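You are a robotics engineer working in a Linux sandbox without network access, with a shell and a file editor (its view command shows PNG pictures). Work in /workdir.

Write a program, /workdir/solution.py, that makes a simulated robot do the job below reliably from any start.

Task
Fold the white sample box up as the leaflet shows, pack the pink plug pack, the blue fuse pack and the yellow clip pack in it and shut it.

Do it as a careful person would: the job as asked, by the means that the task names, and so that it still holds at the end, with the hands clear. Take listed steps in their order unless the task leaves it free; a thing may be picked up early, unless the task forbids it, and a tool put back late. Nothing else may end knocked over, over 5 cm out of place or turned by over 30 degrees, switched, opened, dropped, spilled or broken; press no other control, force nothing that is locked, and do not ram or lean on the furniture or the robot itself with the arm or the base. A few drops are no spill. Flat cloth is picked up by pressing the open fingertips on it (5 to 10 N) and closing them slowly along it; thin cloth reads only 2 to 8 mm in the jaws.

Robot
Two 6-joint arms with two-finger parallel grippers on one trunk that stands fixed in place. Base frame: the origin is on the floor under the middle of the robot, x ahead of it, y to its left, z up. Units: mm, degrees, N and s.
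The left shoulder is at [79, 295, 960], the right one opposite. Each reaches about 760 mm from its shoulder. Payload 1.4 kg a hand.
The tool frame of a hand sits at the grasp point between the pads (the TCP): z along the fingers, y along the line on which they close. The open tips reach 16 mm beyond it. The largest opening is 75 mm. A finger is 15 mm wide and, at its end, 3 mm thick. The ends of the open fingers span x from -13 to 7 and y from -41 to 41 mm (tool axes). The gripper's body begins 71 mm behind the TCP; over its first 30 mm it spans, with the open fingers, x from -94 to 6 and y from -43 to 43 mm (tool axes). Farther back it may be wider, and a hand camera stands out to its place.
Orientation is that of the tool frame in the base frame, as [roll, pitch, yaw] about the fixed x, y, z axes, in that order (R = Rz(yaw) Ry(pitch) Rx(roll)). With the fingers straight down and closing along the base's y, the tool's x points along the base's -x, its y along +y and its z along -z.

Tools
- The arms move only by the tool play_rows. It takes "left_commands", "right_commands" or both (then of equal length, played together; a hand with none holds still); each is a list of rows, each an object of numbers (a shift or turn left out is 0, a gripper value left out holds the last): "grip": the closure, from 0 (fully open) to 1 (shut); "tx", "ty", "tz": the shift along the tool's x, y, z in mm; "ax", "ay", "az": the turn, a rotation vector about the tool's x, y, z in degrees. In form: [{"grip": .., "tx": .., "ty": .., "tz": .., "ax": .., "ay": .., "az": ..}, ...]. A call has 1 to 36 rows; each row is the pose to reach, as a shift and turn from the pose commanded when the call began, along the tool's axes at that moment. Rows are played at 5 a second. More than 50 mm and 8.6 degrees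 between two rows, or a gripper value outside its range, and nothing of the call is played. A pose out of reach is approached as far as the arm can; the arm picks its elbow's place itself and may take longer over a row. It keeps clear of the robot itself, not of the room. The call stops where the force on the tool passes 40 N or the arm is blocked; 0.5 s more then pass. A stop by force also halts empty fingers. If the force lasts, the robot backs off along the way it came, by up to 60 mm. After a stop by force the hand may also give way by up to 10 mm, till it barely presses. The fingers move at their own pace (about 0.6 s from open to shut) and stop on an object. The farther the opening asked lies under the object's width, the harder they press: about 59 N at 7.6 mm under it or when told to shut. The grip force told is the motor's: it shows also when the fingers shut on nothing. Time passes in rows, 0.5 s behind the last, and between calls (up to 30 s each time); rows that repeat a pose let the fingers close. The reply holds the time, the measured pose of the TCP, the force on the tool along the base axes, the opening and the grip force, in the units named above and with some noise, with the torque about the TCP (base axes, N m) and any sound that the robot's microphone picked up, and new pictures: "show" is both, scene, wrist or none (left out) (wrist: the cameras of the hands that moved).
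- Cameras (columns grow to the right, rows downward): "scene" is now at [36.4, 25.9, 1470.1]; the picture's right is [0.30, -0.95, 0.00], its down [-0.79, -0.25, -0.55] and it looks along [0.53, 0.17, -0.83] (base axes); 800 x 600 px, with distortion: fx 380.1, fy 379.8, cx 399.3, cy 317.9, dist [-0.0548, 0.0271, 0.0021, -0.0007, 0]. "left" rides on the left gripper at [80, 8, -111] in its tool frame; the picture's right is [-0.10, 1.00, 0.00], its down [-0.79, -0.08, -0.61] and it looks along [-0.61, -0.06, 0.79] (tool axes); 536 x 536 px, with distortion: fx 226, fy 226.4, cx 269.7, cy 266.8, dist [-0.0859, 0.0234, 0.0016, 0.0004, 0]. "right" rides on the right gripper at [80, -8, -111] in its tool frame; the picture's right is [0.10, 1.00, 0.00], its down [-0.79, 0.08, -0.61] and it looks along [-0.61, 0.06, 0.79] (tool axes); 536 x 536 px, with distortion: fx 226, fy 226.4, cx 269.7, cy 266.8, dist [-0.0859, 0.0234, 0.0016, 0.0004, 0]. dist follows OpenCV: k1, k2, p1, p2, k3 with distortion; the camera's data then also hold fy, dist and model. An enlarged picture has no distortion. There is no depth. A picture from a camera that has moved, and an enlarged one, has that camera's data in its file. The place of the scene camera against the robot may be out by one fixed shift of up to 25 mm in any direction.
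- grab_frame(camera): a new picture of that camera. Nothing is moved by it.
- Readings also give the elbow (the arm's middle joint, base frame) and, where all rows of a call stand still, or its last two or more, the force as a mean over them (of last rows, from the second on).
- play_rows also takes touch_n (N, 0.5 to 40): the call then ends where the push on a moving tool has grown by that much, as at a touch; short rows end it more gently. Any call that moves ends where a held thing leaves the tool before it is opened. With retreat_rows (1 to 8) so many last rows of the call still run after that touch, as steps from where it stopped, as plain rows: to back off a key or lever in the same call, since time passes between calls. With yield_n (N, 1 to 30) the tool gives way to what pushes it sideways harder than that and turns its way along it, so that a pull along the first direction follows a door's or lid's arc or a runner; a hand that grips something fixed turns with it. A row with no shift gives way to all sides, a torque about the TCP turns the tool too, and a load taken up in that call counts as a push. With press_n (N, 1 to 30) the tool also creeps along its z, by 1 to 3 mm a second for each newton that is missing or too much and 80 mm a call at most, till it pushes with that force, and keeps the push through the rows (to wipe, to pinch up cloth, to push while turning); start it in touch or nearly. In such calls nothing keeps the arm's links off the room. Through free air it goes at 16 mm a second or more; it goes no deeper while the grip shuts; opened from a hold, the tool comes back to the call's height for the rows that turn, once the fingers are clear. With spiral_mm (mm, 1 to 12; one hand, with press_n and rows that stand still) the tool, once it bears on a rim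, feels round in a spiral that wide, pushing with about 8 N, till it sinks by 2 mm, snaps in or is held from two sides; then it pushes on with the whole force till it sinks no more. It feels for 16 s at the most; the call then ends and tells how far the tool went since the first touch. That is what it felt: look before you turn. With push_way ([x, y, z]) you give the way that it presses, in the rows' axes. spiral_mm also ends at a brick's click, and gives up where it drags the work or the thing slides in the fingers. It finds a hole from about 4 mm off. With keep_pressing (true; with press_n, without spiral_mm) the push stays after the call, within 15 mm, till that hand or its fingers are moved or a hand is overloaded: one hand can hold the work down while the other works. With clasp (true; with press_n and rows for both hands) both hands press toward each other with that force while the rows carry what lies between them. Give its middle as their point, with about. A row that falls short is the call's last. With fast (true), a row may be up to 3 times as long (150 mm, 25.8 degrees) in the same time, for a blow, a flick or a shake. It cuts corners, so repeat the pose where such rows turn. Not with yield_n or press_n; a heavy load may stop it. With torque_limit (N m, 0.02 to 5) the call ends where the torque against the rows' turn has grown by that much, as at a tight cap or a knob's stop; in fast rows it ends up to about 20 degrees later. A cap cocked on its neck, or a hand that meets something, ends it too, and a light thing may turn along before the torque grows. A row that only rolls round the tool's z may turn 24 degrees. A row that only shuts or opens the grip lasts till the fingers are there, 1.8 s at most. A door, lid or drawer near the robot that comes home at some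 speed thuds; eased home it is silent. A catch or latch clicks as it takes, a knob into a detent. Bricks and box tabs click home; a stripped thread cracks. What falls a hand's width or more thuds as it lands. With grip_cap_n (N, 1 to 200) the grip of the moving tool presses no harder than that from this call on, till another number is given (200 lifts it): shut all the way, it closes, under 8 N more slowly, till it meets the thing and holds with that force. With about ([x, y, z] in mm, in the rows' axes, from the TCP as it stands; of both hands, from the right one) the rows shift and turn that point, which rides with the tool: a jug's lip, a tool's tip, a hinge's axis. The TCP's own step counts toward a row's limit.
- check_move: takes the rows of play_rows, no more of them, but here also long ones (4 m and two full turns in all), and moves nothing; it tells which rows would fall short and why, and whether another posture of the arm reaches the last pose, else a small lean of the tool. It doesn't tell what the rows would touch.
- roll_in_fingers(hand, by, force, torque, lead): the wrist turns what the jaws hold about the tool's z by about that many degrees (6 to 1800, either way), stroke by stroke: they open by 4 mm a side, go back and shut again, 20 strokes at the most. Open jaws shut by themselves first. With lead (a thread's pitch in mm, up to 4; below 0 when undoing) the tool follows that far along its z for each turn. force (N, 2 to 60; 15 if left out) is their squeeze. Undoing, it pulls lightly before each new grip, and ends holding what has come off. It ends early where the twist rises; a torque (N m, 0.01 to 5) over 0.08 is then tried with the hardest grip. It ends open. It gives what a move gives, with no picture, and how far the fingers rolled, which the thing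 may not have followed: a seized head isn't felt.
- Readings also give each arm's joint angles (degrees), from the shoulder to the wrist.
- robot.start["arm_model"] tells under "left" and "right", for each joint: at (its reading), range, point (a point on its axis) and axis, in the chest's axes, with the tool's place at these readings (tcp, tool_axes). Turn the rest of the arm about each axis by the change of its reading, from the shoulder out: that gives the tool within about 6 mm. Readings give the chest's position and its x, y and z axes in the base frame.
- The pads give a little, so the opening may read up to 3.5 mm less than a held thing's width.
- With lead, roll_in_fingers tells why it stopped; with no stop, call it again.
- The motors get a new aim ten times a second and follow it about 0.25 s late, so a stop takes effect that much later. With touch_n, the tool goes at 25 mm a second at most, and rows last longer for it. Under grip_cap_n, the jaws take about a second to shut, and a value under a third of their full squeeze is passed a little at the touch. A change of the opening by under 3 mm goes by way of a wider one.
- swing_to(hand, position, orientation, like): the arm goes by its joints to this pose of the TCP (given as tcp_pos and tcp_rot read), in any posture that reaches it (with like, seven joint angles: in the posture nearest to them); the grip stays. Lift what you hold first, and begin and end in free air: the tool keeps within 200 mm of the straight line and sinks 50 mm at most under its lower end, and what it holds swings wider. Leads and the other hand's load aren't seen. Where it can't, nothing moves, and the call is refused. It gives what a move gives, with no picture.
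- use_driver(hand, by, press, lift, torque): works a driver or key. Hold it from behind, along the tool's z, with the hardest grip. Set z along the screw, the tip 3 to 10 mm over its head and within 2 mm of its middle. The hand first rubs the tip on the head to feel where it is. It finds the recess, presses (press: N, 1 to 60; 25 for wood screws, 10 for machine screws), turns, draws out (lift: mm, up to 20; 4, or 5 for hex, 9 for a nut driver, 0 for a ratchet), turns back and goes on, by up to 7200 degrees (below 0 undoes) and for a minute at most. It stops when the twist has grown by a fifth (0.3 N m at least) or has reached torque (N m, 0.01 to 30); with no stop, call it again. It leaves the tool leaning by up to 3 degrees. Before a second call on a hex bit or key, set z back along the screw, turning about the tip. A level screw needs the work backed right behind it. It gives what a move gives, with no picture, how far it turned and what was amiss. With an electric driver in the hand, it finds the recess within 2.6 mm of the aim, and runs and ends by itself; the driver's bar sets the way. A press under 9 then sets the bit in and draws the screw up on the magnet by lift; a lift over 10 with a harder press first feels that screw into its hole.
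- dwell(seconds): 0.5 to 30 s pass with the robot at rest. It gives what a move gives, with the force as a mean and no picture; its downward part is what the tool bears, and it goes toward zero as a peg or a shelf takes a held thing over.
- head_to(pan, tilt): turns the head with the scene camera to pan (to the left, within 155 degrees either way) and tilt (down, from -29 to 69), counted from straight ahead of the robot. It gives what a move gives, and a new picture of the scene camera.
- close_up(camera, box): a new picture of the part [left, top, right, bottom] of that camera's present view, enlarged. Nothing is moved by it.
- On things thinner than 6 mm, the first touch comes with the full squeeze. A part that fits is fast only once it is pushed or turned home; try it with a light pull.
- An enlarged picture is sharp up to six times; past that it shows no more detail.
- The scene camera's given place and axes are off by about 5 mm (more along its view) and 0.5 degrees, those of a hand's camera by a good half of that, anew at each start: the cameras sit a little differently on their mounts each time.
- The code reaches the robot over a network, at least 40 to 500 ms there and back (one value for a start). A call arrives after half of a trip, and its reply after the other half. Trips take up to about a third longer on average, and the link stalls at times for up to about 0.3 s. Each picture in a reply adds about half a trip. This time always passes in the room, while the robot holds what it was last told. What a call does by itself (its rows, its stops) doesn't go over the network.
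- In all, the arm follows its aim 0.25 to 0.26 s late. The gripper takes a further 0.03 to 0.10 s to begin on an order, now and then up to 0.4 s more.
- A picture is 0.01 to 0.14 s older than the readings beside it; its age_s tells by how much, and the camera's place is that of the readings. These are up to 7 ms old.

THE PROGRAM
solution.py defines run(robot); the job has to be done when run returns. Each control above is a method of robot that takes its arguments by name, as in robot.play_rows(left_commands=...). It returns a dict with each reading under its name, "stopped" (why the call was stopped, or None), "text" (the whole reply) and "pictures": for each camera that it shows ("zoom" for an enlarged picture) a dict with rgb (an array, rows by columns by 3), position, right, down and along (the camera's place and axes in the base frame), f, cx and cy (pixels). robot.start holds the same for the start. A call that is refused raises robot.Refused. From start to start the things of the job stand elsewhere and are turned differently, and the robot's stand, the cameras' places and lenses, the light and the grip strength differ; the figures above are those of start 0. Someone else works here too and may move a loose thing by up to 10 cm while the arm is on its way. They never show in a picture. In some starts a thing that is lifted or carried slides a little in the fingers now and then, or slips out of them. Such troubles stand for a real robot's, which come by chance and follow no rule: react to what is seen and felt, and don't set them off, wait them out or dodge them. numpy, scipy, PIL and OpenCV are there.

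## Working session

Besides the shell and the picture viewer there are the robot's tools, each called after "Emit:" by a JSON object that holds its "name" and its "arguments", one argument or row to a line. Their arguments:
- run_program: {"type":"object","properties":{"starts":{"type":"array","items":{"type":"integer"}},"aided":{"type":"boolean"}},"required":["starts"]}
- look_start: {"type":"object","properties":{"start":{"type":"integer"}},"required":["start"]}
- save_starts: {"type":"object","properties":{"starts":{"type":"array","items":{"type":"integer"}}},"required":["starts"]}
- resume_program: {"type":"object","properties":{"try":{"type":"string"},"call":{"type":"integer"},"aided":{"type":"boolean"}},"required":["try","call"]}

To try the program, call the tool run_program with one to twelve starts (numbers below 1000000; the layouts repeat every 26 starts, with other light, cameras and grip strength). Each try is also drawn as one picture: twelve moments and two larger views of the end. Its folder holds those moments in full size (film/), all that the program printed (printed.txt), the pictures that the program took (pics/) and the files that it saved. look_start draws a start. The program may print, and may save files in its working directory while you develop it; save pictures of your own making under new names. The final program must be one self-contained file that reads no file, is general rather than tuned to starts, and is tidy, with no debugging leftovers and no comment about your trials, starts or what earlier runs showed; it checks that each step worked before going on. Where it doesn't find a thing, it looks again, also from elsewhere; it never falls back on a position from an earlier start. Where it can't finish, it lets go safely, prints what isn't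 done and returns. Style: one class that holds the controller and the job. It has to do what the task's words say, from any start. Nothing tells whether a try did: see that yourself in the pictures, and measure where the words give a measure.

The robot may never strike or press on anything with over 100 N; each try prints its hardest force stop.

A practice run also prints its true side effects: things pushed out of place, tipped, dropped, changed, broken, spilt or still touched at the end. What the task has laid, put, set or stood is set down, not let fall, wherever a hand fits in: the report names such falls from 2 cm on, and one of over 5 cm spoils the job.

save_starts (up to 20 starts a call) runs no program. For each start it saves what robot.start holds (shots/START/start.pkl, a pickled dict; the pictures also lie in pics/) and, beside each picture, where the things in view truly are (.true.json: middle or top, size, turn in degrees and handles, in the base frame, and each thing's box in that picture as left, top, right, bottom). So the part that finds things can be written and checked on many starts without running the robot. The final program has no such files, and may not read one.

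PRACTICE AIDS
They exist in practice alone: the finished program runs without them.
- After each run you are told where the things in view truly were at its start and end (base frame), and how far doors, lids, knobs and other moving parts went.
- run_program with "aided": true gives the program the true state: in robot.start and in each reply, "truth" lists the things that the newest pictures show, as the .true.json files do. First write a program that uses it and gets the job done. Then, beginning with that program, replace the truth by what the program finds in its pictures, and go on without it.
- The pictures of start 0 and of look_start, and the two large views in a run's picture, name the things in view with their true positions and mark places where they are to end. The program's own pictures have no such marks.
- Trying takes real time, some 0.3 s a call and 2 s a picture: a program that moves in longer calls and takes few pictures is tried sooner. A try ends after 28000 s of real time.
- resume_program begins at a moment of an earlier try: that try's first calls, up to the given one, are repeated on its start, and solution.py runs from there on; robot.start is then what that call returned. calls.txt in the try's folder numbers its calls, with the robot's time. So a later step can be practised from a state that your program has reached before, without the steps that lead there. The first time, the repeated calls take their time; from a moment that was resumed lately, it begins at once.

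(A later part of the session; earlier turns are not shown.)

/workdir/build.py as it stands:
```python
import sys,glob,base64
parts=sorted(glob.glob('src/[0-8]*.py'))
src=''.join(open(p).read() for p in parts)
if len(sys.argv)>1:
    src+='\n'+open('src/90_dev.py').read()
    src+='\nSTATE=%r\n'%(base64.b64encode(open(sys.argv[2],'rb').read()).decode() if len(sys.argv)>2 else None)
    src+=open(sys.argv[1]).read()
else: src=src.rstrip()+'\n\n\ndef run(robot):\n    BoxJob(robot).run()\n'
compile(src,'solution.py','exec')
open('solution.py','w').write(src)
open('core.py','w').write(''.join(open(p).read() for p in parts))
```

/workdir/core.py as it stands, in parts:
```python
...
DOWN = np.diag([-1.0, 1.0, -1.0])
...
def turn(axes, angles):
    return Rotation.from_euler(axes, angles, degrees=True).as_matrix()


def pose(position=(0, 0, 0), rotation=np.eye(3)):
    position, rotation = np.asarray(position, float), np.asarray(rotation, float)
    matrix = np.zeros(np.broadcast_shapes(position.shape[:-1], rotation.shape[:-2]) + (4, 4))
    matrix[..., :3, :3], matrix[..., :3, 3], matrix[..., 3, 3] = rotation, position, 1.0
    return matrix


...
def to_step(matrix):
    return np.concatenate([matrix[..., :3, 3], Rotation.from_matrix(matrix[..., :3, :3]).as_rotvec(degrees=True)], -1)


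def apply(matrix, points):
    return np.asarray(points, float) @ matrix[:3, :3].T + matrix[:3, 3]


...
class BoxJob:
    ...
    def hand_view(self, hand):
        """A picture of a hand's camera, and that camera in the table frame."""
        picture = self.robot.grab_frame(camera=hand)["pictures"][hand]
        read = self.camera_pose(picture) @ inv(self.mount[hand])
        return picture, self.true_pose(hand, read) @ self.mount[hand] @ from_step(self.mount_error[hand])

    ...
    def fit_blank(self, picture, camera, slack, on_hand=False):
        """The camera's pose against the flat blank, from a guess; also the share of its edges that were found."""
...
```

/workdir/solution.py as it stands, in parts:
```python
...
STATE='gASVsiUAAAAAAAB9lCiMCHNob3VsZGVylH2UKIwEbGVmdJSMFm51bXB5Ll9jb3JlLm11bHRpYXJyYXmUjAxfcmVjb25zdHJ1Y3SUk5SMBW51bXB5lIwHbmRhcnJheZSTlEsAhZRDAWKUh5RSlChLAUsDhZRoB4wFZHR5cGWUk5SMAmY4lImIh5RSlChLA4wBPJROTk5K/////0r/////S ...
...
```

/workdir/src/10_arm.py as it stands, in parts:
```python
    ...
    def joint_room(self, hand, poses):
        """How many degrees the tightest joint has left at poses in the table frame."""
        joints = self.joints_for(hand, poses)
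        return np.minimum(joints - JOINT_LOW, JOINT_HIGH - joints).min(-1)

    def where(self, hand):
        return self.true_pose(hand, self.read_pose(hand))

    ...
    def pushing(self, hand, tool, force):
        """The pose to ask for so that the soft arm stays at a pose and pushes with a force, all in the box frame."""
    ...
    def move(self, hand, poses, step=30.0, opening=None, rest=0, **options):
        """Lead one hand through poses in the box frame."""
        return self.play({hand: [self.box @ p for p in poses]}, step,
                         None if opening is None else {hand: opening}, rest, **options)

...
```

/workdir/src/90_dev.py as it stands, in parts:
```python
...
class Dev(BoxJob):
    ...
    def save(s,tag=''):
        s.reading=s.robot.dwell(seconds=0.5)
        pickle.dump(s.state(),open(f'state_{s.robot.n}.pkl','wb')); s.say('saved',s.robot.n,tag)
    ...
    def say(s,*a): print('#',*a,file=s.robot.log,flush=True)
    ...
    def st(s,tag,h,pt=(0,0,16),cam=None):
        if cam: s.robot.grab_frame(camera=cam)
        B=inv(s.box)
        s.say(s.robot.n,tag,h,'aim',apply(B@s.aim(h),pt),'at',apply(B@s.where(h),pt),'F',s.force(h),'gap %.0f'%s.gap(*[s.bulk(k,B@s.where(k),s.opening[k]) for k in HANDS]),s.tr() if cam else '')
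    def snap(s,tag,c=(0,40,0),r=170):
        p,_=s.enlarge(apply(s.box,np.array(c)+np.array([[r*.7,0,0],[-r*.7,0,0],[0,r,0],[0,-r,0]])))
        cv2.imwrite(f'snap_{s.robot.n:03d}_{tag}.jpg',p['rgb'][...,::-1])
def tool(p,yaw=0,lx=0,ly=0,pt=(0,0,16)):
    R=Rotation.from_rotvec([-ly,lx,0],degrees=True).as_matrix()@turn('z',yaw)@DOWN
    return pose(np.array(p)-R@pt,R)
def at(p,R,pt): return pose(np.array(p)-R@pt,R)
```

Emit:
{"name": "resume_program", "arguments": {
  "try": "runs/005_start7",
  "call": 37,
  "aided": true
}}

```text
start 7: the program ran to its end; ended at 95 s after 16 calls; force stops 0; side effects: sample box is still touched; picture: runs/013_start7/film.png
truly, at the start (base frame, mm): white sample box middle [458.0, 43.0, 751.0], turned -5.0 degrees; pink plug pack middle [357.0, -225.0, 759.0], turned -95.0 degrees; white sample box inside top [458.0, 44.0, 753.0], turned -5.0 degrees; blue fuse pack middle [452.0, -289.0, 759.0], turned 8.0 degrees; yellow clip pack middle [484.0, -187.0, 759.0], turned -68.0 degrees; blue trial plug middle [405.0, -365.0, 794.0], turned -90.0 degrees; white sample box left side middle [365.0, 50.0, 751.0], turned to -0.0 degrees (shut 90.0, open 0.0); white sample box left front ear middle [358.0, -35.0, 751.0], turned to -0.0 degrees (shut 90.0, open 0.0); red trial plug middle [405.0, -430.0, 794.0], turned -90.0 degrees; white sample box left back ear middle [372.0, 133.0, 751.0], turned to 0.0 degrees (shut 90.0, open 0.0); white sample box inner wall middle [447.0, -90.0, 751.0], turned to 0.0 degrees (shut 90.0, open 0.0); white twin adaptor middle [507.0, -400.0, 786.0], turned -90.0 degrees; white sample box front wall middle [451.0, -40.0, 751.0], turned to -0.0 degrees (shut 90.0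, open 0.0); white sample box wall top middle [449.0, -65.0, 751.0], turned to -0.0 degrees (shut 90.0, open 0.0); white sample box back wall middle [465.0, 126.0, 751.0], turned to -0.0 degrees (shut 90.0, open 0.0); white sample box left lid wing middle [389.0, 213.0, 751.0], turned to 0.0 degrees (shut 90.0, open 0.0)
truly, at the end (base frame, mm): white sample box middle [458.0, 43.0, 751.0], turned -5.0 degrees; pink plug pack middle [357.0, -225.0, 759.0], turned -95.0 degrees; white sample box inside top [458.0, 44.0, 753.0], turned -5.0 degrees; blue fuse pack middle [452.0, -289.0, 759.0], turned 8.0 degrees; yellow clip pack middle [484.0, -187.0, 759.0], turned -68.0 degrees; white sample box front wall middle [451.0, -40.0, 751.0], turned to 0.0 degrees (shut 90.0, open 0.0); white sample box left side middle [365.0, 51.0, 751.0], turned to 0.0 degrees (shut 90.0, open 0.0); white sample box left back ear middle [372.0, 133.0, 752.0], turned to 0.0 degrees (shut 90.0, open 0.0); white sample box wall top middle [449.0, -65.0, 752.0], turned to -0.0 degrees (shut 90.0, open 0.0); white sample box right side middle [551.0, 35.0, 751.0], turned to 0.0 degrees (shut 90.0, open 0.0); white sample box right front ear middle [543.0, -50.0, 751.0], turned to 0.0 degrees (shut 90.0, open 0.0); white sample box inner wall middle [447.0, -90.0, 752.0], turned to -0.0 degrees (shut 90.0, open 0.0); white sample box left front ear middle [358.0, -35.0, 751.0], turned to 0.0 degrees (shut 90.0, open 0.0); white sample box back wall middle [465.0, 126.0, 751.0], turned to 0.0 degrees (shut 90.0, open 0.0); white sample box left lid wing middle [389.0, 213.0, 751.0], turned to 0.0 degrees (shut 90.0, open 0.0); white sample box right back ear middle [557.0, 117.0, 752.0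], turned to 0.0 degrees (shut 90.0, open 0.0)
truly, parts that move: white sample box left side turns from 90 (shut) to 0 (open) degrees: -0 at the start, -0 to -0 on the way, 0 at the end; white sample box left front ear turns from 90 (shut) to 0 (open) degrees: -0 at the start, -0 to -0 on the way, 0 at the end; white sample box left back ear turns from 90 (shut) to 0 (open) degrees: 0 at the start, 0 to 0 on the way, 0 at the end; white sample box inner wall turns from 90 (shut) to 0 (open) degrees: 0 at the start, 0 to 0 on the way, -0 at the end; white sample box front wall turns from 90 (shut) to 0 (open) degrees: -0 at the start, -0 to -0 on the way, 0 at the end; white sample box wall top turns from 90 (shut) to 0 (open) degrees: -0 at the start, -0 to -0 on the way, -0 at the end; white sample box back wall turns from 90 (shut) to 0 (open) degrees: -0 at the start, -0 to -0 on the way, 0 at the end; white sample box left lid wing turns from 90 (shut) to 0 (open) degrees: 0 at the start, 0 to 0 on the way, 0 at the end
```

```bash
cd /workdir && ./lg
```

```text
/workdir/runs/013_start7
# room -5.933526864397152
# 39 press right aim [-44.  -89.2 -79.1] at [ 10.6 -38.4  -2. ] F [ 2.  -1.4 17.5] gap 202 
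# rot err [-6.2 -4.8  2.4 -0.   2.4 -4.1]
# 40 above left aim [-120.   45.   10.] at [-118.8   46.6   12.6] F [ 0.8 -0.2  0.5] gap 39 
# 41 down left aim [-131.2   57.    -2.9] at [-123.2   51.8   -0.2] F [ 0.4 -0.5  1. ] gap 33 
# saved 42 
# 44 push left aim [-81.9  45.9  11.8] at [-94.   47.3   7.2] F [-0.3  0.1 -0.6] gap 27  | box [458.0, 43.0, 751.0] -5.0 tilt 0
# 46 lift left aim [-77.   48.3  36.5] at [-78.8  48.2  34.1] F [0.6 0.  0. ] gap 13  | box [458.0, 43.0, 751.0] -5.0 tilt 0
# [0.0, -0.02, 0.03]
# saved 48 
# 50 off left aim [-125.   45.   25.] at [-125.6   45.9   24.4] F [ 1.6 -1.1 -0.5] gap 48  | box [458.0, 43.0, 751.0] -5.0 tilt 0
# 52 later left aim [-125.   45.   25.] at [-125.6   45.9   24.4] F [ 1.6 -1.1 -0.5] gap 48  | box [458.0, 43.0, 751.0] -5.0 tilt 0
# saved 53 
```

```bash
cd /workdir && cat > exp/e10.py <<'E'
def run(robot):
    j=Dev(robot,STATE)
    h='left'; w=56; y=20
    R0=turn('x',-15)@turn('z',-90)@DOWN
    R=turn('y',-3.3)@R0; pt=(7,w/2,16)
    x=-63
    j.say('room',j.joint_room(h,at([x,y,0],R,pt)),j.joint_room(h,at([x,y,0],turn('y',35)@R0,pt)))
    j.move(h,[at([x,y+100,100],R,pt),at([x,y,50],R,pt),at([x,y,10],R,pt)],opening=w,rest=1); j.st('above',h,pt)
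    j.move(h,[at([x,y,-3],R,pt)],step=4,rest=1); j.st('down',h,pt)
    j.move(h,[j.pushing(h,at([x,y,3],R,pt),[0,0,-14])],step=10,rest=2); j.st('press',h,pt)
    j.say('rot err',to_step(inv(at([x,y,3],R,pt))@j.where(h)))
    j.move(h,[],opening=35,rest=0,grip_cap_n=6)
    w=j.reading['left_gripper_width']; pt=(7,w/2,16); j.st('closed %.1f'%w,h,pt); j.say(j.reading['left_torque'],j.reading['clock'])
    x=apply(j.where(h),pt)[0]
    j.move(h,[j.pushing(h,at([x,y,3],turn('y',a)@R0,pt),[0,0,-14]) for a in (3,10,17,24,31)],step=30); j.st('roll w %.1f'%(j.reading['left_gripper_width']),h,pt,h); j.say(j.reading['left_torque'],j.reading['clock'])
    j.snap('end',(-70,0,20),100)
    j.move(h,[at([x,y,10],turn('y',31)@R0,pt),at([x,y,50],turn('y',31)@R0,pt)],opening=60); j.st('off',h,pt,h)
    j.robot.dwell(seconds=10); j.st('later',h,pt,h)
    j.save()
E
python3 build.py exp/e10.py runs/005_start7/state_37.pkl
```

```text
(no output)
```

Emit:
{"name": "resume_program", "arguments": {
  "try": "runs/005_start7",
  "call": 37,
  "aided": true
}}

```text
start 7: the program ran to its end; ended at 88 s after 12 calls; force stops 0; side effects: none; picture: runs/014_start7/film.png
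truly, at the start (base frame, mm): white sample box middle [458.0, 43.0, 751.0], turned -5.0 degrees; pink plug pack middle [357.0, -225.0, 759.0], turned -95.0 degrees; white sample box inside top [458.0, 44.0, 753.0], turned -5.0 degrees; blue fuse pack middle [452.0, -289.0, 759.0], turned 8.0 degrees; yellow clip pack middle [484.0, -187.0, 759.0], turned -68.0 degrees; blue trial plug middle [405.0, -365.0, 794.0], turned -90.0 degrees; white sample box left side middle [365.0, 50.0, 751.0], turned to -0.0 degrees (shut 90.0, open 0.0); white sample box left front ear middle [358.0, -35.0, 751.0], turned to -0.0 degrees (shut 90.0, open 0.0); red trial plug middle [405.0, -430.0, 794.0], turned -90.0 degrees; white sample box left back ear middle [372.0, 133.0, 751.0], turned to 0.0 degrees (shut 90.0, open 0.0); white sample box inner wall middle [447.0, -90.0, 751.0], turned to 0.0 degrees (shut 90.0, open 0.0); white twin adaptor middle [507.0, -400.0, 786.0], turned -90.0 degrees; white sample box front wall middle [451.0, -40.0, 751.0], turned to -0.0 degrees (shut 90.0, open 0.0); white sample box wall top middle [449.0, -65.0, 751.0], turned to -0.0 degrees (shut 90.0, open 0.0); white sample box back wall middle [465.0, 126.0, 751.0], turned to -0.0 degrees (shut 90.0, open 0.0); white sample box left lid wing middle [389.0, 213.0, 751.0], turned to 0.0 degrees (shut 90.0, open 0.0)
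truly, at the end (base frame, mm): white sample box middle [458.0, 43.0, 751.0], turned -5.0 degrees; pink plug pack middle [357.0, -225.0, 759.0], turned -95.0 degrees; white sample box inside top [458.0, 44.0, 753.0], turned -5.0 degrees; blue fuse pack middle [452.0, -289.0, 759.0], turned 8.0 degrees; yellow clip pack middle [484.0, -187.0, 759.0], turned -68.0 degrees; white sample box left side middle [365.0, 51.0, 752.0], turned to 0.1 degrees (shut 90.0, open 0.0); white sample box left back ear middle [372.0, 133.0, 752.0], turned to 0.1 degrees (shut 90.0, open 0.0); white sample box left front ear middle [358.0, -34.0, 752.0], turned to 0.0 degrees (shut 90.0, open 0.0); white sample box back wall middle [465.0, 126.0, 752.0], turned to 0.0 degrees (shut 90.0, open 0.0); white sample box front wall middle [451.0, -40.0, 752.0], turned to 0.0 degrees (shut 90.0, open 0.0); white sample box wall top middle [449.0, -65.0, 752.0], turned to -0.0 degrees (shut 90.0, open 0.0); white sample box inner wall middle [446.0, -90.0, 752.0], turned to -0.0 degrees (shut 90.0, open 0.0); white sample box right side middle [551.0, 35.0, 751.0], turned to -0.0 degrees (shut 90.0, open 0.0); white sample box left lid wing middle [389.0, 213.0, 752.0], turned to -0.0 degrees (shut 90.0, open 0.0); white sample box lid middle [472.0, 203.0, 752.0], turned to -0.0 degrees (shut 90.0, open 0.0); white sample box right back ear middle [557.0, 117.0, 752.0], turned to 0.0 degrees (shut 90.0, open 0.0)
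truly, parts that move: white sample box left side turns from 90 (shut) to 0 (open) degrees: -0 at the start, -0 to 0.2 on the way, 0.1 at the end; white sample box left front ear turns from 90 (shut) to 0 (open) degrees: -0 at the start, -0 to -0 on the way, 0 at the end; white sample box left back ear turns from 90 (shut) to 0 (open) degrees: 0 at the start, 0 to 0.1 on the way, 0.1 at the end; white sample box inner wall turns from 90 (shut) to 0 (open) degrees: 0 at the start, 0 to 0 on the way, -0 at the end; white sample box front wall turns from 90 (shut) to 0 (open) degrees: -0 at the start, -0 to -0 on the way, 0 at the end; white sample box wall top turns from 90 (shut) to 0 (open) degrees: -0 at the start, -0 to -0 on the way, -0 at the end; white sample box back wall turns from 90 (shut) to 0 (open) degrees: -0 at the start, -0 to 0.1 on the way, 0 at the end; white sample box left lid wing turns from 90 (shut) to 0 (open) degrees: 0 at the start, 0 to 0 on the way, -0 at the end
```

```bash
cd /workdir && ./lg
```

```text
/workdir/runs/014_start7
# room 58.675131746459705 -15.50830944989525
# 38 above left aim [-63.  20.  10.] at [-62.1  20.5  12.8] F [-0.5  0.3  1. ] gap 129 
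# 39 down left aim [-63.  20.  -3.] at [-63.1  18.8   3.2] F [-0.4  0.6  3.8] gap 131 
# 40 press left aim [-112.2   54.3  -37.7] at [-65.5  21.    2.3] F [ 3.2 -1.6 15.5] gap 132 
# rot err [ 1.1 -2.4  0.2  0.4  0.3  0.2]
# 41 closed 37.1 left aim [-121.6   54.3  -36.7] at [-80.5  22.2   1.1] F [-0.2 -1.4 16.3] gap 130 
# [-0.02, -0.38, -0.01] 71.6
# 43 roll w 34.9 left aim [-78.7  34.3 -40.8] at [-77.8  20.7   3.5] F [-0.5 -0.6 13.3] gap 132  | box [458.0, 43.0, 751.0] -5.0 tilt 0
# [-0.05, -0.25, -0.07] 73.2
# 46 off left aim [-54.9   7.9  39.8] at [-58.8   7.4  33.1] F [-2.4  0.9 -1. ] gap 129  | box [458.0, 43.0, 751.0] -5.0 tilt 0
# 48 later left aim [-54.9   7.9  39.8] at [-58.8   7.4  33.1] F [-2.4  0.9 -1. ] gap 129  | box [458.0, 43.0, 751.0] -5.0 tilt 0
# saved 49 
```

```bash
cd /workdir && cat > exp/e12.py <<'E'
def run(robot):
    j=Dev(robot,STATE)
    h='left'; w=40; y=50
    R=turn('y',-5)@turn('x',-3)@turn('z',-90)@DOWN; pt=(3,-w/2,16)
    j.move(h,[at([-120,y,10],R,pt)]); j.st('above',h,pt)
    j.move(h,[at([-119,y,-4],R,pt)],step=4); j.st('down',h,pt)
    def arc(a,r=43): return np.array([-71.5-r*np.cos(np.radians(a)),y,r*np.sin(np.radians(a))])
    def frc(a,n,t): c,s=np.cos(np.radians(a)),np.sin(np.radians(a)); return np.array([c*n+s*t,0,-s*n+c*t])
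    j.move(h,[at([-95,y,-3],R,pt)],step=8); j.st('push',h,pt,h)
    j.move(h,[j.pushing(h,at(arc(a),R,pt),frc(a,5,1.5)) for a in (0,8,16,24,32,40)],step=30); j.st('lift',h,pt,h)
    j.say(j.reading['left_torque'])
    j.robot.close_up(camera=h,box=[160,150,380,370])
    j.save()
    j.move(h,[at(arc(40,45),R,pt),at([-125,y,25],R,pt)],step=10); j.st('off',h,pt,h)
    j.robot.dwell(seconds=10); j.st('later',h,pt,h)
    j.save()
E
python3 build.py exp/e12.py runs/013_start7/state_42.pkl
```

```text
(no output)
```

Emit:
{"name": "resume_program", "arguments": {
  "try": "runs/013_start7",
  "call": 42,
  "aided": true
}}

```text
start 7: the program ran to its end; ended at 97 s after 13 calls; force stops 0; side effects: sample box is still touched; picture: runs/015_start7/film.png
truly, at the start (base frame, mm): white sample box middle [458.0, 43.0, 751.0], turned -5.0 degrees; pink plug pack middle [357.0, -225.0, 759.0], turned -95.0 degrees; white sample box inside top [458.0, 44.0, 753.0], turned -5.0 degrees; blue fuse pack middle [452.0, -289.0, 759.0], turned 8.0 degrees; yellow clip pack middle [484.0, -187.0, 759.0], turned -68.0 degrees; blue trial plug middle [405.0, -365.0, 794.0], turned -90.0 degrees; white sample box left side middle [365.0, 50.0, 751.0], turned to -0.0 degrees (shut 90.0, open 0.0); white sample box left front ear middle [358.0, -35.0, 751.0], turned to -0.0 degrees (shut 90.0, open 0.0); red trial plug middle [405.0, -430.0, 794.0], turned -90.0 degrees; white sample box left back ear middle [372.0, 133.0, 751.0], turned to 0.0 degrees (shut 90.0, open 0.0); white sample box inner wall middle [447.0, -90.0, 751.0], turned to 0.0 degrees (shut 90.0, open 0.0); white twin adaptor middle [507.0, -400.0, 786.0], turned -90.0 degrees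; white sample box front wall middle [451.0, -40.0, 751.0], turned to -0.0 degrees (shut 90.0, open 0.0); white sample box wall top middle [449.0, -65.0, 751.0], turned to -0.0 degrees (shut 90.0, open 0.0); white sample box back wall middle [465.0, 126.0, 751.0], turned to -0.0 degrees (shut 90.0, open 0.0); white sample box left lid wing middle [389.0, 213.0, 751.0], turned to 0.0 degrees (shut 90.0, open 0.0)
truly, at the end (base frame, mm): white sample box middle [458.0, 43.0, 751.0], turned -5.0 degrees; pink plug pack middle [357.0, -225.0, 759.0], turned -95.0 degrees; white sample box inside top [458.0, 44.0, 753.0], turned -5.0 degrees; blue fuse pack middle [452.0, -289.0, 759.0], turned 8.0 degrees; yellow clip pack middle [484.0, -187.0, 759.0], turned -68.0 degrees; white sample box front wall middle [451.0, -40.0, 751.0], turned to 0.0 degrees (shut 90.0, open 0.0); white sample box left back ear middle [372.0, 133.0, 752.0], turned to 0.0 degrees (shut 90.0, open 0.0); white sample box left side middle [365.0, 51.0, 752.0], turned to 0.3 degrees (shut 90.0, open 0.0); white sample box wall top middle [449.0, -65.0, 752.0], turned to -0.0 degrees (shut 90.0, open 0.0); white sample box right side middle [551.0, 35.0, 751.0], turned to 0.0 degrees (shut 90.0, open 0.0); white sample box right front ear middle [543.0, -50.0, 751.0], turned to 0.0 degrees (shut 90.0, open 0.0); white sample box inner wall middle [447.0, -90.0, 752.0], turned to -0.0 degrees (shut 90.0, open 0.0); white sample box back wall middle [465.0, 126.0, 751.0], turned to 0.0 degrees (shut 90.0, open 0.0); white sample box left front ear middle [358.0, -34.0, 752.0], turned to 0.0 degrees (shut 90.0, open 0.0); white sample box left lid wing middle [389.0, 213.0, 751.0], turned to 0.0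 degrees (shut 90.0, open 0.0); white sample box right back ear middle [558.0, 117.0, 752.0], turned to 0.0 degrees (shut 90.0, open 0.0)
truly, parts that move: white sample box left side turns from 90 (shut) to 0 (open) degrees: -0 at the start, -0 to 0.3 on the way, 0.3 at the end; white sample box left front ear turns from 90 (shut) to 0 (open) degrees: -0 at the start, -0 to -0 on the way, 0 at the end; white sample box left back ear turns from 90 (shut) to 0 (open) degrees: 0 at the start, 0 to 0 on the way, 0 at the end; white sample box inner wall turns from 90 (shut) to 0 (open) degrees: 0 at the start, 0 to 0 on the way, -0 at the end; white sample box front wall turns from 90 (shut) to 0 (open) degrees: -0 at the start, -0 to -0 on the way, 0 at the end; white sample box wall top turns from 90 (shut) to 0 (open) degrees: -0 at the start, -0 to -0 on the way, -0 at the end; white sample box back wall turns from 90 (shut) to 0 (open) degrees: -0 at the start, -0 to -0 on the way, 0 at the end; white sample box left lid wing turns from 90 (shut) to 0 (open) degrees: 0 at the start, 0 to 0 on the way, 0 at the end
```

```bash
cd /workdir && ./lg
```

```text
/workdir/runs/015_start7
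# 43 above left aim [-120.   50.   10.] at [-119.    51.6   11.3] F [-2.3  1.4  0.7] gap 29 
# 44 down left aim [-119.   50.   -4.] at [-118.3   49.9    0.3] F [-0.8  0.7  2. ] gap 24 
# 46 push left aim [-95.  50.  -3.] at [-115.    52.6    1.4] F [-3.3 -0.2  2. ] gap 11  | box [458.0, 43.0, 751.0] -5.0 tilt 0
# 48 lift left aim [-78.   52.1  36.3] at [-80.5  52.3  34.5] F [-1.   1.6  0. ] gap 15  | box [458.0, 43.0, 751.0] -5.0 tilt 0
# [-0.03, -0.01, 0.0]
# saved 50 
# 52 off left aim [-125.   50.   25.] at [-125.2   51.7   23.8] F [ 1.1 -0.6  0.1] gap 40  | box [458.0, 43.0, 751.0] -5.0 tilt 0
# 54 later left aim [-125.   50.   25.] at [-125.2   51.7   23.8] F [ 1.1 -0.6  0.1] gap 40  | box [458.0, 43.0, 751.0] -5.0 tilt 0
# saved 55 
```

```bash
cd /workdir && cat > exp/e13.py <<'E'
def run(robot):
    j=Dev(robot,STATE)
    h='left'; w=70; y=45
    R=DOWN; pt=(0,0,16)
    j.say('room',j.joint_room(h,at([0,y,0],R,pt)))
    j.move(h,[at([0,y,50],R,pt),at([0,y,10],R,pt)],opening=w,rest=1); j.st('above',h,pt)
    j.move(h,[at([0,y,-2],R,pt),j.pushing(h,at([0,y,3],R,pt),[0,0,-6])],step=6,rest=1); j.st('press',h,pt,h)
    for x in (-20,-40,-70):
        j.move(h,[j.pushing(h,at([x,y,3],R,pt),[0,0,-6])],step=8,rest=1); j.st('drag',h,pt,h)
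    j.move(h,[at([-50,y,40],R,pt)]); j.st('off',h,pt,h)
    j.save()
E
python3 build.py exp/e13.py runs/005_start7/state_37.pkl
```

```text
(no output)
```

Emit:
{"name": "resume_program", "arguments": {
  "try": "runs/005_start7",
  "call": 37,
  "aided": true
}}

```text
start 7: the program ran to its end; ended at 74 s after 12 calls; force stops 0; side effects: none; picture: runs/016_start7/film.png
truly, at the start (base frame, mm): white sample box middle [458.0, 43.0, 751.0], turned -5.0 degrees; pink plug pack middle [357.0, -225.0, 759.0], turned -95.0 degrees; white sample box inside top [458.0, 44.0, 753.0], turned -5.0 degrees; blue fuse pack middle [452.0, -289.0, 759.0], turned 8.0 degrees; yellow clip pack middle [484.0, -187.0, 759.0], turned -68.0 degrees; blue trial plug middle [405.0, -365.0, 794.0], turned -90.0 degrees; white sample box left side middle [365.0, 50.0, 751.0], turned to -0.0 degrees (shut 90.0, open 0.0); white sample box left front ear middle [358.0, -35.0, 751.0], turned to -0.0 degrees (shut 90.0, open 0.0); red trial plug middle [405.0, -430.0, 794.0], turned -90.0 degrees; white sample box left back ear middle [372.0, 133.0, 751.0], turned to 0.0 degrees (shut 90.0, open 0.0); white sample box inner wall middle [447.0, -90.0, 751.0], turned to 0.0 degrees (shut 90.0, open 0.0); white twin adaptor middle [507.0, -400.0, 786.0], turned -90.0 degrees; white sample box front wall middle [451.0, -40.0, 751.0], turned to -0.0 degrees (shut 90.0, open 0.0); white sample box wall top middle [449.0, -65.0, 751.0], turned to -0.0 degrees (shut 90.0, open 0.0); white sample box back wall middle [465.0, 126.0, 751.0], turned to -0.0 degrees (shut 90.0, open 0.0); white sample box left lid wing middle [389.0, 213.0, 751.0], turned to 0.0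 degrees (shut 90.0, open 0.0)
truly, at the end (base frame, mm): white sample box middle [447.0, 43.0, 752.0], turned -5.0 degrees; pink plug pack middle [357.0, -225.0, 759.0], turned -95.0 degrees; white sample box inside top [447.0, 45.0, 753.0], turned -5.0 degrees; blue fuse pack middle [452.0, -289.0, 759.0], turned 8.0 degrees; yellow clip pack middle [484.0, -187.0, 759.0], turned -68.0 degrees; white sample box back wall middle [454.0, 126.0, 752.0], turned to 0.0 degrees (shut 90.0, open 0.0); white sample box left back ear middle [362.0, 134.0, 752.0], turned to 0.1 degrees (shut 90.0, open 0.0); white sample box left side middle [354.0, 52.0, 752.0], turned to 0.1 degrees (shut 90.0, open 0.0); white sample box lid middle [462.0, 204.0, 752.0], turned to -0.0 degrees (shut 90.0, open 0.0); white sample box left lid wing middle [379.0, 214.0, 752.0], turned to 0.0 degrees (shut 90.0, open 0.0); white sample box front wall middle [439.0, -39.0, 752.0], turned to -0.0 degrees (shut 90.0, open 0.0); white sample box right back ear middle [547.0, 117.0, 752.0], turned to 0.2 degrees (shut 90.0, open 0.0); white sample box right side middle [539.0, 35.0, 752.0], turned to 0.0 degrees (shut 90.0, open 0.0); white sample box left front ear middle [346.0, -33.0, 752.0], turned to 0.0 degrees (shut 90.0, open 0.0); white sample box wall top middle [437.0, -64.0, 752.0], turned to -0.0 degrees (shut 90.0, open 0.0); white sample box right lid wing middle [544.0, 199.0, 752.0], turned to 0.0 degrees (shut 90.0, open 0.0)
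truly, parts that move: white sample box left side turns from 90 (shut) to 0 (open) degrees: -0 at the start, -0 to 0.1 on the way, 0.1 at the end; white sample box left front ear turns from 90 (shut) to 0 (open) degrees: -0 at the start, -0 to -0 on the way, 0 at the end; white sample box left back ear turns from 90 (shut) to 0 (open) degrees: 0 at the start, 0 to 0.1 on the way, 0.1 at the end; white sample box inner wall turns from 90 (shut) to 0 (open) degrees: 0 at the start, 0 to 0 on the way, 0 at the end; white sample box front wall turns from 90 (shut) to 0 (open) degrees: -0 at the start, -0 to 0.1 on the way, -0 at the end; white sample box wall top turns from 90 (shut) to 0 (open) degrees: -0 at the start, -0 to -0 on the way, -0 at the end; white sample box back wall turns from 90 (shut) to 0 (open) degrees: -0 at the start, -0 to 0.1 on the way, 0 at the end; white sample box left lid wing turns from 90 (shut) to 0 (open) degrees: 0 at the start, 0 to 0 on the way, 0 at the end
```

```bash
cd /workdir && ./lg
```

```text
/workdir/runs/016_start7
# room 21.511706787414994
# 38 above left aim [ 0. 45. 10.] at [ 1.8 45.6 11.4] F [-0.5  0.3  0.5] gap 182 
# 40 press left aim [-17.8  57.4 -16.1] at [-0.4 46.3  4.2] F [ 1.8 -0.5  6.5] gap 180  | box [458.0, 43.0, 751.0] -5.0 tilt 0
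# 42 drag left aim [-37.4  57.7 -14.5] at [-3.4 46.5  4.5] F [ 5.1 -1.1  5.9] gap 176  | box [458.0, 43.0, 751.0] -5.0 tilt 0
# 44 drag left aim [-56.9  58.  -12.9] at [-21.7  49.1   4.1] F [ 5.1 -0.3  4.8] gap 173  | box [454.0, 43.0, 751.0] -5.0 tilt 0
# 46 drag left aim [-85.9  58.3 -10.8] at [-54.4  48.3   4.1] F [ 6.  -0.2  5.4] gap 165  | box [447.0, 43.0, 751.0] -5.0 tilt 0
# 48 off left aim [-50.  45.  40.] at [-50.7  45.9  37.8] F [-1.6  0.7 -0.9] gap 166  | box [447.0, 43.0, 752.0] -5.0 tilt 0
# saved 49 
```

```bash
cd /workdir && cat >> src/90_dev.py <<'E'
def cheat(j):
    t=j.robot.truth['floor']
    if not hasattr(j,'t0'): j.t0=None
    return t
E
cat > exp/e13.py <<'E'
def run(robot):
    j=Dev(robot,STATE)
    h='left'; y=48
    R=turn('y',-18)@turn('x',-10)@turn('z',-90)@DOWN; pt=(7,-2.7,16)
    j.say('room',j.joint_room(h,at([125,y,0],R,pt)))
    j.move(h,[at([100,y,60],R,pt),at([123,y,12],R,pt)],opening=0,rest=1); j.st('above',h,pt)
    j.move(h,[at([123,y,-6],R,pt)],step=6,rest=1); j.st('down',h,pt,h)
    j.move(h,[at([52,y,-6],R,pt)],step=6,rest=1); j.st('drag',h,pt,h)
    j.move(h,[at([60,y,20],R,pt),tool([0,20,70],-30,-20,10)],opening=75,rest=1); j.st('off',h,pt,h)
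    pic,cam=j.hand_view(h)
    j.box=pose([-55,0,0])
    cam2,share=j.fit_blank(pic,inv(j.box)@cam,4,True); B=cam@inv(cam2); j.say(share,to_step(B))
    j.box=pose([*B[:2,3],0],turn('z',to_step(B)[5]))
    j.move(h,[tool([-60,220,150],-30,-20,10)]); j.snap('pulled')
    j.save()
E
python3 build.py exp/e13.py runs/005_start7/state_37.pkl
```

```text
(no output)
```

Emit:
{"name": "resume_program", "arguments": {
  "try": "runs/005_start7",
  "call": 37,
  "aided": true
}}

```text
start 7: the program ran to its end; ended at 76 s after 11 calls; force stops 0; side effects: none; picture: runs/017_start7/film.png
truly, at the start (base frame, mm): white sample box middle [458.0, 43.0, 751.0], turned -5.0 degrees; pink plug pack middle [357.0, -225.0, 759.0], turned -95.0 degrees; white sample box inside top [458.0, 44.0, 753.0], turned -5.0 degrees; blue fuse pack middle [452.0, -289.0, 759.0], turned 8.0 degrees; yellow clip pack middle [484.0, -187.0, 759.0], turned -68.0 degrees; blue trial plug middle [405.0, -365.0, 794.0], turned -90.0 degrees; white sample box left side middle [365.0, 50.0, 751.0], turned to -0.0 degrees (shut 90.0, open 0.0); white sample box left front ear middle [358.0, -35.0, 751.0], turned to -0.0 degrees (shut 90.0, open 0.0); red trial plug middle [405.0, -430.0, 794.0], turned -90.0 degrees; white sample box left back ear middle [372.0, 133.0, 751.0], turned to 0.0 degrees (shut 90.0, open 0.0); white sample box inner wall middle [447.0, -90.0, 751.0], turned to 0.0 degrees (shut 90.0, open 0.0); white twin adaptor middle [507.0, -400.0, 786.0], turned -90.0 degrees; white sample box front wall middle [451.0, -40.0, 751.0], turned to -0.0 degrees (shut 90.0, open 0.0); white sample box wall top middle [449.0, -65.0, 751.0], turned to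 -0.0 degrees (shut 90.0, open 0.0); white sample box back wall middle [465.0, 126.0, 751.0], turned to -0.0 degrees (shut 90.0, open 0.0); white sample box left lid wing middle [389.0, 213.0, 751.0], turned to 0.0 degrees (shut 90.0, open 0.0)
truly, at the end (base frame, mm): white sample box middle [367.0, 50.0, 752.0], turned -3.0 degrees; pink plug pack middle [357.0, -225.0, 759.0], turned -95.0 degrees; white sample box inside top [367.0, 52.0, 753.0], turned -3.0 degrees; blue fuse pack middle [452.0, -289.0, 759.0], turned 8.0 degrees; yellow clip pack middle [484.0, -187.0, 759.0], turned -68.0 degrees; white sample box left lid wing middle [294.0, 219.0, 751.0], turned to 0.0 degrees (shut 90.0, open 0.0); white sample box lid flap middle [381.0, 284.0, 752.0], turned to 0.0 degrees (shut 90.0, open 0.0); white sample box lid middle [376.0, 211.0, 752.0], turned to -0.0 degrees (shut 90.0, open 0.0); white sample box inner wall middle [359.0, -83.0, 752.0], turned to -0.0 degrees (shut 90.0, open 0.0); white sample box wall top middle [360.0, -58.0, 752.0], turned to 0.0 degrees (shut 90.0, open 0.0); white sample box front wall middle [362.0, -33.0, 752.0], turned to 0.0 degrees (shut 90.0, open 0.0); white sample box left back ear middle [279.0, 138.0, 752.0], turned to 0.0 degrees (shut 90.0, open 0.0); blue trial plug middle [405.0, -365.0, 794.0], turned -90.0 degrees; white sample box back wall middle [372.0, 133.0, 752.0], turned to 0.0 degrees (shut 90.0, open 0.0); white sample box right front ear middle [454.0, -41.0, 752.0], turned to 0.0 degrees (shut 90.0, open 0.0); white sample box right lid wing middle [459.0, 208.0, 752.0], turned to 0.0 degrees (shut 90.0, open 0.0)
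truly, parts that move: white sample box left side turns from 90 (shut) to 0 (open) degrees: -0 at the start, -0 to -0 on the way, 0 at the end; white sample box left front ear turns from 90 (shut) to 0 (open) degrees: -0 at the start, -0 to -0 on the way, -0 at the end; white sample box left back ear turns from 90 (shut) to 0 (open) degrees: 0 at the start, 0 to 0 on the way, 0 at the end; white sample box inner wall turns from 90 (shut) to 0 (open) degrees: 0 at the start, 0 to 0 on the way, -0 at the end; white sample box front wall turns from 90 (shut) to 0 (open) degrees: -0 at the start, -0 to -0 on the way, 0 at the end; white sample box wall top turns from 90 (shut) to 0 (open) degrees: -0 at the start, -0 to -0 on the way, 0 at the end; white sample box back wall turns from 90 (shut) to 0 (open) degrees: -0 at the start, -0 to -0 on the way, 0 at the end; white sample box left lid wing turns from 90 (shut) to 0 (open) degrees: 0 at the start, 0 to 0 on the way, 0 at the end
```

```bash
cd /workdir && ./lg; cp $(ls -d runs/* | tail -1)/snap*pulled.jpg pics/m.jpg
```

```text
/workdir/runs/017_start7
# room 30.881278422332834
# 38 above left aim [123.  48.  12.] at [123.3  47.   15.1] F [-0.9  0.2  0.5] gap 174 
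# 40 down left aim [123.  48.  -6.] at [124.6  46.1   2. ] F [-0.9 -0.3  2.9] gap 174  | box [458.0, 43.0, 751.0] -5.0 tilt 0
# 42 drag left aim [52. 48. -6.] at [67.2 46.4  3. ] F [ 2.5 -0.5  1.2] gap 160  | box [414.0, 46.0, 752.0] -4.0 tilt 0
# 44 off left aim [-6.9 20.9 67.3] at [-5.5 20.8 64.3] F [ 2.7 -0.5 -0.4] gap 138  | box [367.0, 50.0, 752.0] -3.0 tilt 0
# 0.8956043956043956 [-92.5  -0.8  -0.4  -0.   -0.    1.2]
# saved 48 
```

View /workdir/pics/m.jpg

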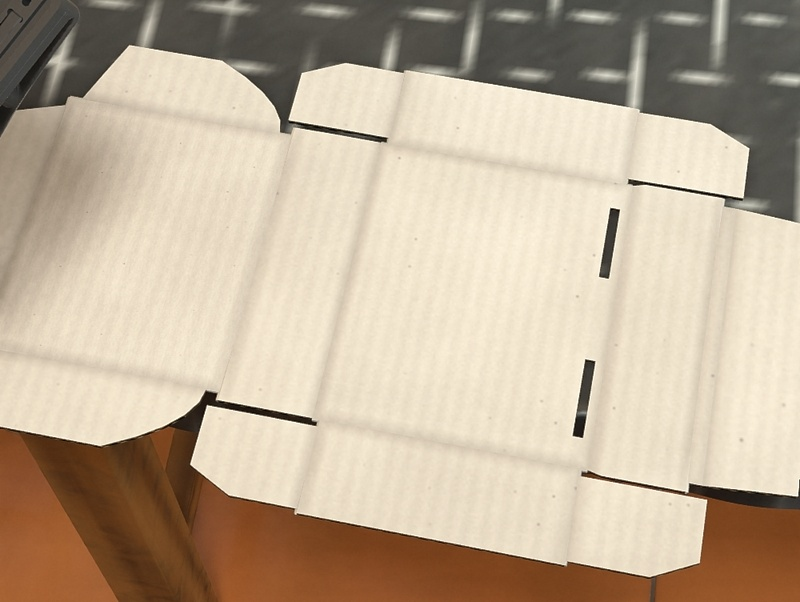

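```bash
cd /workdir
cat > exp/e14.py <<'E'
def run(robot):
    j=Dev(robot,STATE)
    pt=(-6,0,16); h='right'
    R=turn('z',55)@turn('y',-25)@DOWN; c=[25,-25]
    j.say('room',j.joint_room(h,j.box@at([*c,0],R,pt)))
    j.move(h,[at([*c,40],R,pt),at([*c,6],R,pt)],opening=50)
    j.move(h,[at([*c,0],R,pt),j.pushing(h,at([*c,3],R,pt),[0,0,-10])],step=10,rest=2); j.st('press',h,pt)
    j.say('rot err',to_step(inv(j.box@at([*c,3],R,pt))@j.where(h)))
    h='left'; y=40
    R=turn('y',-40)@DOWN
    def P(a):
        r,d=(43,12) if a<50 else (31,0)
        c,s=np.cos(np.radians(a)),np.sin(np.radians(a))
        return at([-71.5-r*c-1.5*s,y,1.5+r*s-1.5*c],R,(7,0,16-d))
    pt=(7,0,16)
    j.say('room',j.joint_room(h,j.box@P(0)))
    j.move(h,[at([-128,y,40],R,pt)],opening=0,rest=2)
    j.move(h,[at([-128,y,-18],R,pt),at([-108,y,-18],R,pt)],step=10); j.st('under',h,pt,h)
    j.save()
    for A in (15,30,60,90,120):
        j.move(h,[P(a) for a in range(0,A+1,15)],step=10,rest=2); j.st('up %d'%A,h,pt,h); j.say(j.reading['left_torque'])
        j.move(h,[P(a) for a in range(A,-16,-15) if a>A-75],step=10); j.st('back',h,pt,h)
        j.robot.dwell(seconds=10); j.st('later',h,pt,h)
    j.robot.dwell(seconds=30); j.st('later',h,pt,h)
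    j.save()
E
sed -i 's/for a in range(0,A+1,15)\]/for a in range(max(0,A-90),A+1,15)]/' exp/e14.py
python3 build.py exp/e14.py runs/017_start7/state_48.pkl
```

```text
(no output)
```

Emit:
{"name": "resume_program", "arguments": {
  "try": "runs/017_start7",
  "call": 48,
  "aided": true
}}

```text
start 7: the program ran to its end; ended at 183 s after 39 calls; force stops 0; side effects: sample box is still touched; picture: runs/018_start7/film.png
truly, at the start (base frame, mm): white sample box middle [458.0, 43.0, 751.0], turned -5.0 degrees; pink plug pack middle [357.0, -225.0, 759.0], turned -95.0 degrees; white sample box inside top [458.0, 44.0, 753.0], turned -5.0 degrees; blue fuse pack middle [452.0, -289.0, 759.0], turned 8.0 degrees; yellow clip pack middle [484.0, -187.0, 759.0], turned -68.0 degrees; blue trial plug middle [405.0, -365.0, 794.0], turned -90.0 degrees; white sample box left side middle [365.0, 50.0, 751.0], turned to -0.0 degrees (shut 90.0, open 0.0); white sample box left front ear middle [358.0, -35.0, 751.0], turned to -0.0 degrees (shut 90.0, open 0.0); red trial plug middle [405.0, -430.0, 794.0], turned -90.0 degrees; white sample box left back ear middle [372.0, 133.0, 751.0], turned to 0.0 degrees (shut 90.0, open 0.0); white sample box inner wall middle [447.0, -90.0, 751.0], turned to 0.0 degrees (shut 90.0, open 0.0); white twin adaptor middle [507.0, -400.0, 786.0], turned -90.0 degrees; white sample box front wall middle [451.0, -40.0, 751.0], turned to -0.0 degrees (shut 90.0, open 0.0); white sample box wall top middle [449.0, -65.0, 751.0], turned to -0.0 degrees (shut 90.0, open 0.0); white sample box back wall middle [465.0, 126.0, 751.0], turned to -0.0 degrees (shut 90.0, open 0.0); white sample box left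 lid wing middle [389.0, 213.0, 751.0], turned to 0.0 degrees (shut 90.0, open 0.0)
truly, at the end (base frame, mm): white sample box middle [368.0, 51.0, 751.0], turned -3.0 degrees; pink plug pack middle [357.0, -225.0, 759.0], turned -95.0 degrees; white sample box inside top [368.0, 53.0, 753.0], turned -3.0 degrees; blue fuse pack middle [452.0, -289.0, 759.0], turned 8.0 degrees; yellow clip pack middle [484.0, -187.0, 759.0], turned -68.0 degrees; white sample box front wall middle [363.0, -32.0, 752.0], turned to 0.0 degrees (shut 90.0, open 0.0); white sample box wall top middle [361.0, -57.0, 752.0], turned to -0.0 degrees (shut 90.0, open 0.0); white sample box right side middle [461.0, 45.0, 752.0], turned to 0.1 degrees (shut 90.0, open 0.0); white sample box left back ear middle [280.0, 139.0, 752.0], turned to 0.0 degrees (shut 90.0, open 0.0); white sample box right front ear middle [456.0, -40.0, 752.0], turned to 0.0 degrees (shut 90.0, open 0.0); white sample box inner wall middle [360.0, -82.0, 752.0], turned to -0.0 degrees (shut 90.0, open 0.0); white sample box left side middle [275.0, 56.0, 751.0], turned to -0.0 degrees (shut 90.0, open 0.0); white sample box back wall middle [372.0, 134.0, 751.0], turned to 0.0 degrees (shut 90.0, open 0.0); white sample box left front ear middle [270.0, -29.0, 751.0], turned to -0.0 degrees (shut 90.0, open 0.0); white sample box left lid wing middle [295.0, 219.0, 752.0], turned to 0.0 degrees (shut 90.0, open 0.0); white sample box right back ear middle [465.0, 128.0, 752.0], turned to 0.1 degrees (shut 90.0, open 0.0)
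truly, parts that move: white sample box left side turns from 90 (shut) to 0 (open) degrees: -0 at the start, -0 to -0 on the way, -0 at the end; white sample box left front ear turns from 90 (shut) to 0 (open) degrees: -0 at the start, -0 to -0 on the way, -0 at the end; white sample box left back ear turns from 90 (shut) to 0 (open) degrees: 0 at the start, 0 to 0 on the way, 0 at the end; white sample box inner wall turns from 90 (shut) to 0 (open) degrees: 0 at the start, 0 to 0 on the way, -0 at the end; white sample box front wall turns from 90 (shut) to 0 (open) degrees: -0 at the start, -0 to -0 on the way, 0 at the end; white sample box wall top turns from 90 (shut) to 0 (open) degrees: -0 at the start, -0 to -0 on the way, -0 at the end; white sample box back wall turns from 90 (shut) to 0 (open) degrees: -0 at the start, -0 to -0 on the way, 0 at the end; white sample box left lid wing turns from 90 (shut) to 0 (open) degrees: 0 at the start, 0 to 0 on the way, 0 at the end
```

```bash
cd /workdir && ./lg
```

```text
/workdir/runs/018_start7
# room 68.81781125623442
# 50 press right aim [ -3.5 -47.4 -36.2] at [ 25.3 -23.    4.4] F [-2.1 -1.8 16.6] gap 155 
# rot err [-1.8  0.7 -0.4 -0.7 -1.5  0.1]
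# room 25.383553825939742
51 play_rows 82.8 [([-0.7, 0.0, -0.4], 0.0), ([-1.7, -1.9, 15.0], 49.9)] ["left hand out of reach, approached as far as the arm can: row 7 (row 7: the arm would meet the robot's body; short by 11.0 mm and 2.0 degrees)"] 
52 play_rows 83.7 [([0.4, 0.1, 0.2], 0.0), ([-1.5, -1.5, 15.4], 49.9)] ["left hand out of reach, approached as far as the arm can: row 1 (row 1: the arm would meet the robot's body; short by 10.0 mm and 1.0 degrees)"] 
# 53 under left aim [-116.6   73.9   61.1] at [-116.6   73.9   61.1] F [0.4 0.1 0.2] gap 97  | box [367.0, 50.0, 751.0] -3.0 tilt 0
# saved 54 
55 play_rows 86.0 [([0.3, 0.6, 1.0], 0.0), ([-1.6, -2.3, 15.4], 49.9)] ["left hand out of reach, approached as far as the arm can: row 1 (row 1: the arm would meet the robot's body; short by 11.0 mm and 1.0 degrees)"] 
# 56 up 15 left aim [-116.6   73.9   61. ] at [-116.6   73.9   61. ] F [0.3 0.6 1. ] gap 97  | box [367.0, 50.0, 751.0] -3.0 tilt 0
# [0.0, 0.03, -0.01]
57 play_rows 87.1 [([-0.4, 0.9, 0.5], 0.0), ([-1.6, -1.8, 14.5], 49.9)] ["left hand out of reach, approached as far as the arm can: row 1 (row 1: the arm would meet the robot's body; short by 9.0 mm and 1.0 degrees)"] 
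# 58 back left aim [-116.7   73.9   61. ] at [-116.7   73.9   61. ] F [-0.5  0.9  0.5] gap 97  | box [367.0, 50.0, 751.0] -3.0 tilt 0
# 60 later left aim [-116.7   73.9   61. ] at [-116.7   73.9   61. ] F [-0.5  0.9  0.5] gap 97  | box [367.0, 50.0, 751.0] -3.0 tilt 0
61 play_rows 99.1 [([0.4, 0.3, 0.6], 0.0), ([-1.0, -2.1, 15.5], 49.9)] ["left hand out of reach, approached as far as the arm can: row 1 (row 1: the arm would meet the robot's body; short by 10.0 mm and 1.0 degrees)"] 
# 62 up 30 left aim [-116.9   74.    60.8] at [-116.9   74.    60.8] F [0.4 0.3 0.6] gap 97  | box [367.0, 50.0, 751.0] -3.0 tilt 0
# [0.04, 0.03, -0.03]
63 play_rows 100.3 [([-0.2, 0.7, 0.0], 0.0), ([-1.9, -1.6, 14.7], 49.9)] ["left hand out of reach, approached as far as the arm can: row 1 (row 1: the arm would meet the robot's body; short by 10.0 mm and 1.0 degrees)"] 
# 64 back left aim [-117.    74.    60.8] at [-117.    74.    60.8] F [-0.2  0.7  0. ] gap 97  | box [367.0, 50.0, 751.0] -3.0 tilt 0
# 66 later left aim [-117.    74.    60.8] at [-117.    74.    60.8] F [-0.2  0.7  0. ] gap 97  | box [367.0, 50.0, 751.0] -3.0 tilt 0
67 play_rows 112.3 [([-0.4, -0.1, 0.8], 0.0), ([-2.0, -1.6, 14.5], 49.9)] ["left hand out of reach, approached as far as the arm can: row 1 (row 1: the arm would meet the robot's body; short by 10.0 mm and 1.0 degrees)"] 
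# 68 up 60 left aim [-117.1   74.    60.7] at [-117.1   74.    60.7] F [-0.4 -0.1  0.8] gap 98  | box [367.0, 50.0, 751.0] -3.0 tilt 0
# [0.02, 0.02, -0.05]
69 play_rows 113.4 [([-0.1, 0.6, 0.6], 0.0), ([-2.4, -2.2, 14.7], 49.9)] ["left hand out of reach, approached as far as the arm can: row 1 (row 1: the arm would meet the robot's body; short by 10.0 mm and 1.0 degrees)"] 
# 70 back left aim [-117.1   74.    60.6] at [-117.1   74.    60.6] F [-0.1  0.6  0.6] gap 98  | box [367.0, 50.0, 751.0] -3.0 tilt 0
# 72 later left aim [-117.1   74.    60.6] at [-117.1   74.    60.6] F [-0.1  0.6  0.6] gap 98  | box [367.0, 50.0, 751.0] -3.0 tilt 0
73 play_rows 125.5 [([-0.1, -0.5, 0.5], 0.0), ([-1.7, -2.2, 15.4], 49.9)] ["left hand out of reach, approached as far as the arm can: row 1 (row 1: the arm would meet the robot's body; short by 11.0 mm and 1.0 degrees)"] 
# 74 up 90 left aim [-117.6   74.2   60.5] at [-117.6   74.2   60.5] F [-0.1 -0.5  0.5] gap 98  | box [367.0, 50.0, 751.0] -3.0 tilt 0
# [0.02, -0.02, -0.02]
75 play_rows 126.6 [([-0.2, 0.7, 0.7], 0.0), ([-1.9, -1.2, 14.6], 49.9)] ["left hand out of reach, approached as far as the arm can: row 1 (row 1: the arm would meet the robot's body; short by 9.0 mm and 1.0 degrees)"] 
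# 76 back left aim [-117.6   74.2   60.5] at [-117.6   74.2   60.5] F [-0.2  0.7  0.7] gap 98  | box [367.0, 50.0, 751.0] -3.0 tilt 0
# 78 later left aim [-117.6   74.2   60.5] at [-117.6   74.2   60.5] F [-0.2  0.7  0.7] gap 98  | box [367.0, 50.0, 751.0] -3.0 tilt 0
79 play_rows 138.7 [([-0.6, 0.3, -0.4], 0.0), ([-2.5, -1.9, 15.4], 49.9)] ["left hand out of reach, approached as far as the arm can: row 1 (row 1: the arm would meet the robot's body; short by 8.0 mm and 1.0 degrees)"] 
# 80 up 120 left aim [-117.6   74.2   60.4] at [-117.6   74.2   60.4] F [-0.6  0.3 -0.4] gap 98  | box [367.0, 50.0, 751.0] -3.0 tilt 0
# [0.03, 0.01, 0.01]
81 play_rows 139.8 [([-0.3, 0.5, 0.7], 0.0), ([-2.3, -1.0, 15.6], 49.9)] ["left hand out of reach, approached as far as the arm can: row 1 (row 1: the arm would meet the robot's body; short by 9.0 mm and 1.0 degrees)"] 
# 82 back left aim [-117.6   74.3   60.4] at [-117.6   74.3   60.4] F [-0.3  0.5  0.7] gap 98  | box [367.0, 50.0, 751.0] -3.0 tilt 0
# 84 later left aim [-117.6   74.3   60.4] at [-117.6   74.3   60.4] F [-0.3  0.5  0.7] gap 98  | box [367.0, 51.0, 751.0] -3.0 tilt 0
# 86 later left aim [-117.6   74.3   60.4] at [-117.6   74.3   60.4] F [-0.3  0.5  0.7] gap 98  | box [368.0, 51.0, 751.0] -3.0 tilt 0
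# saved 87 
```

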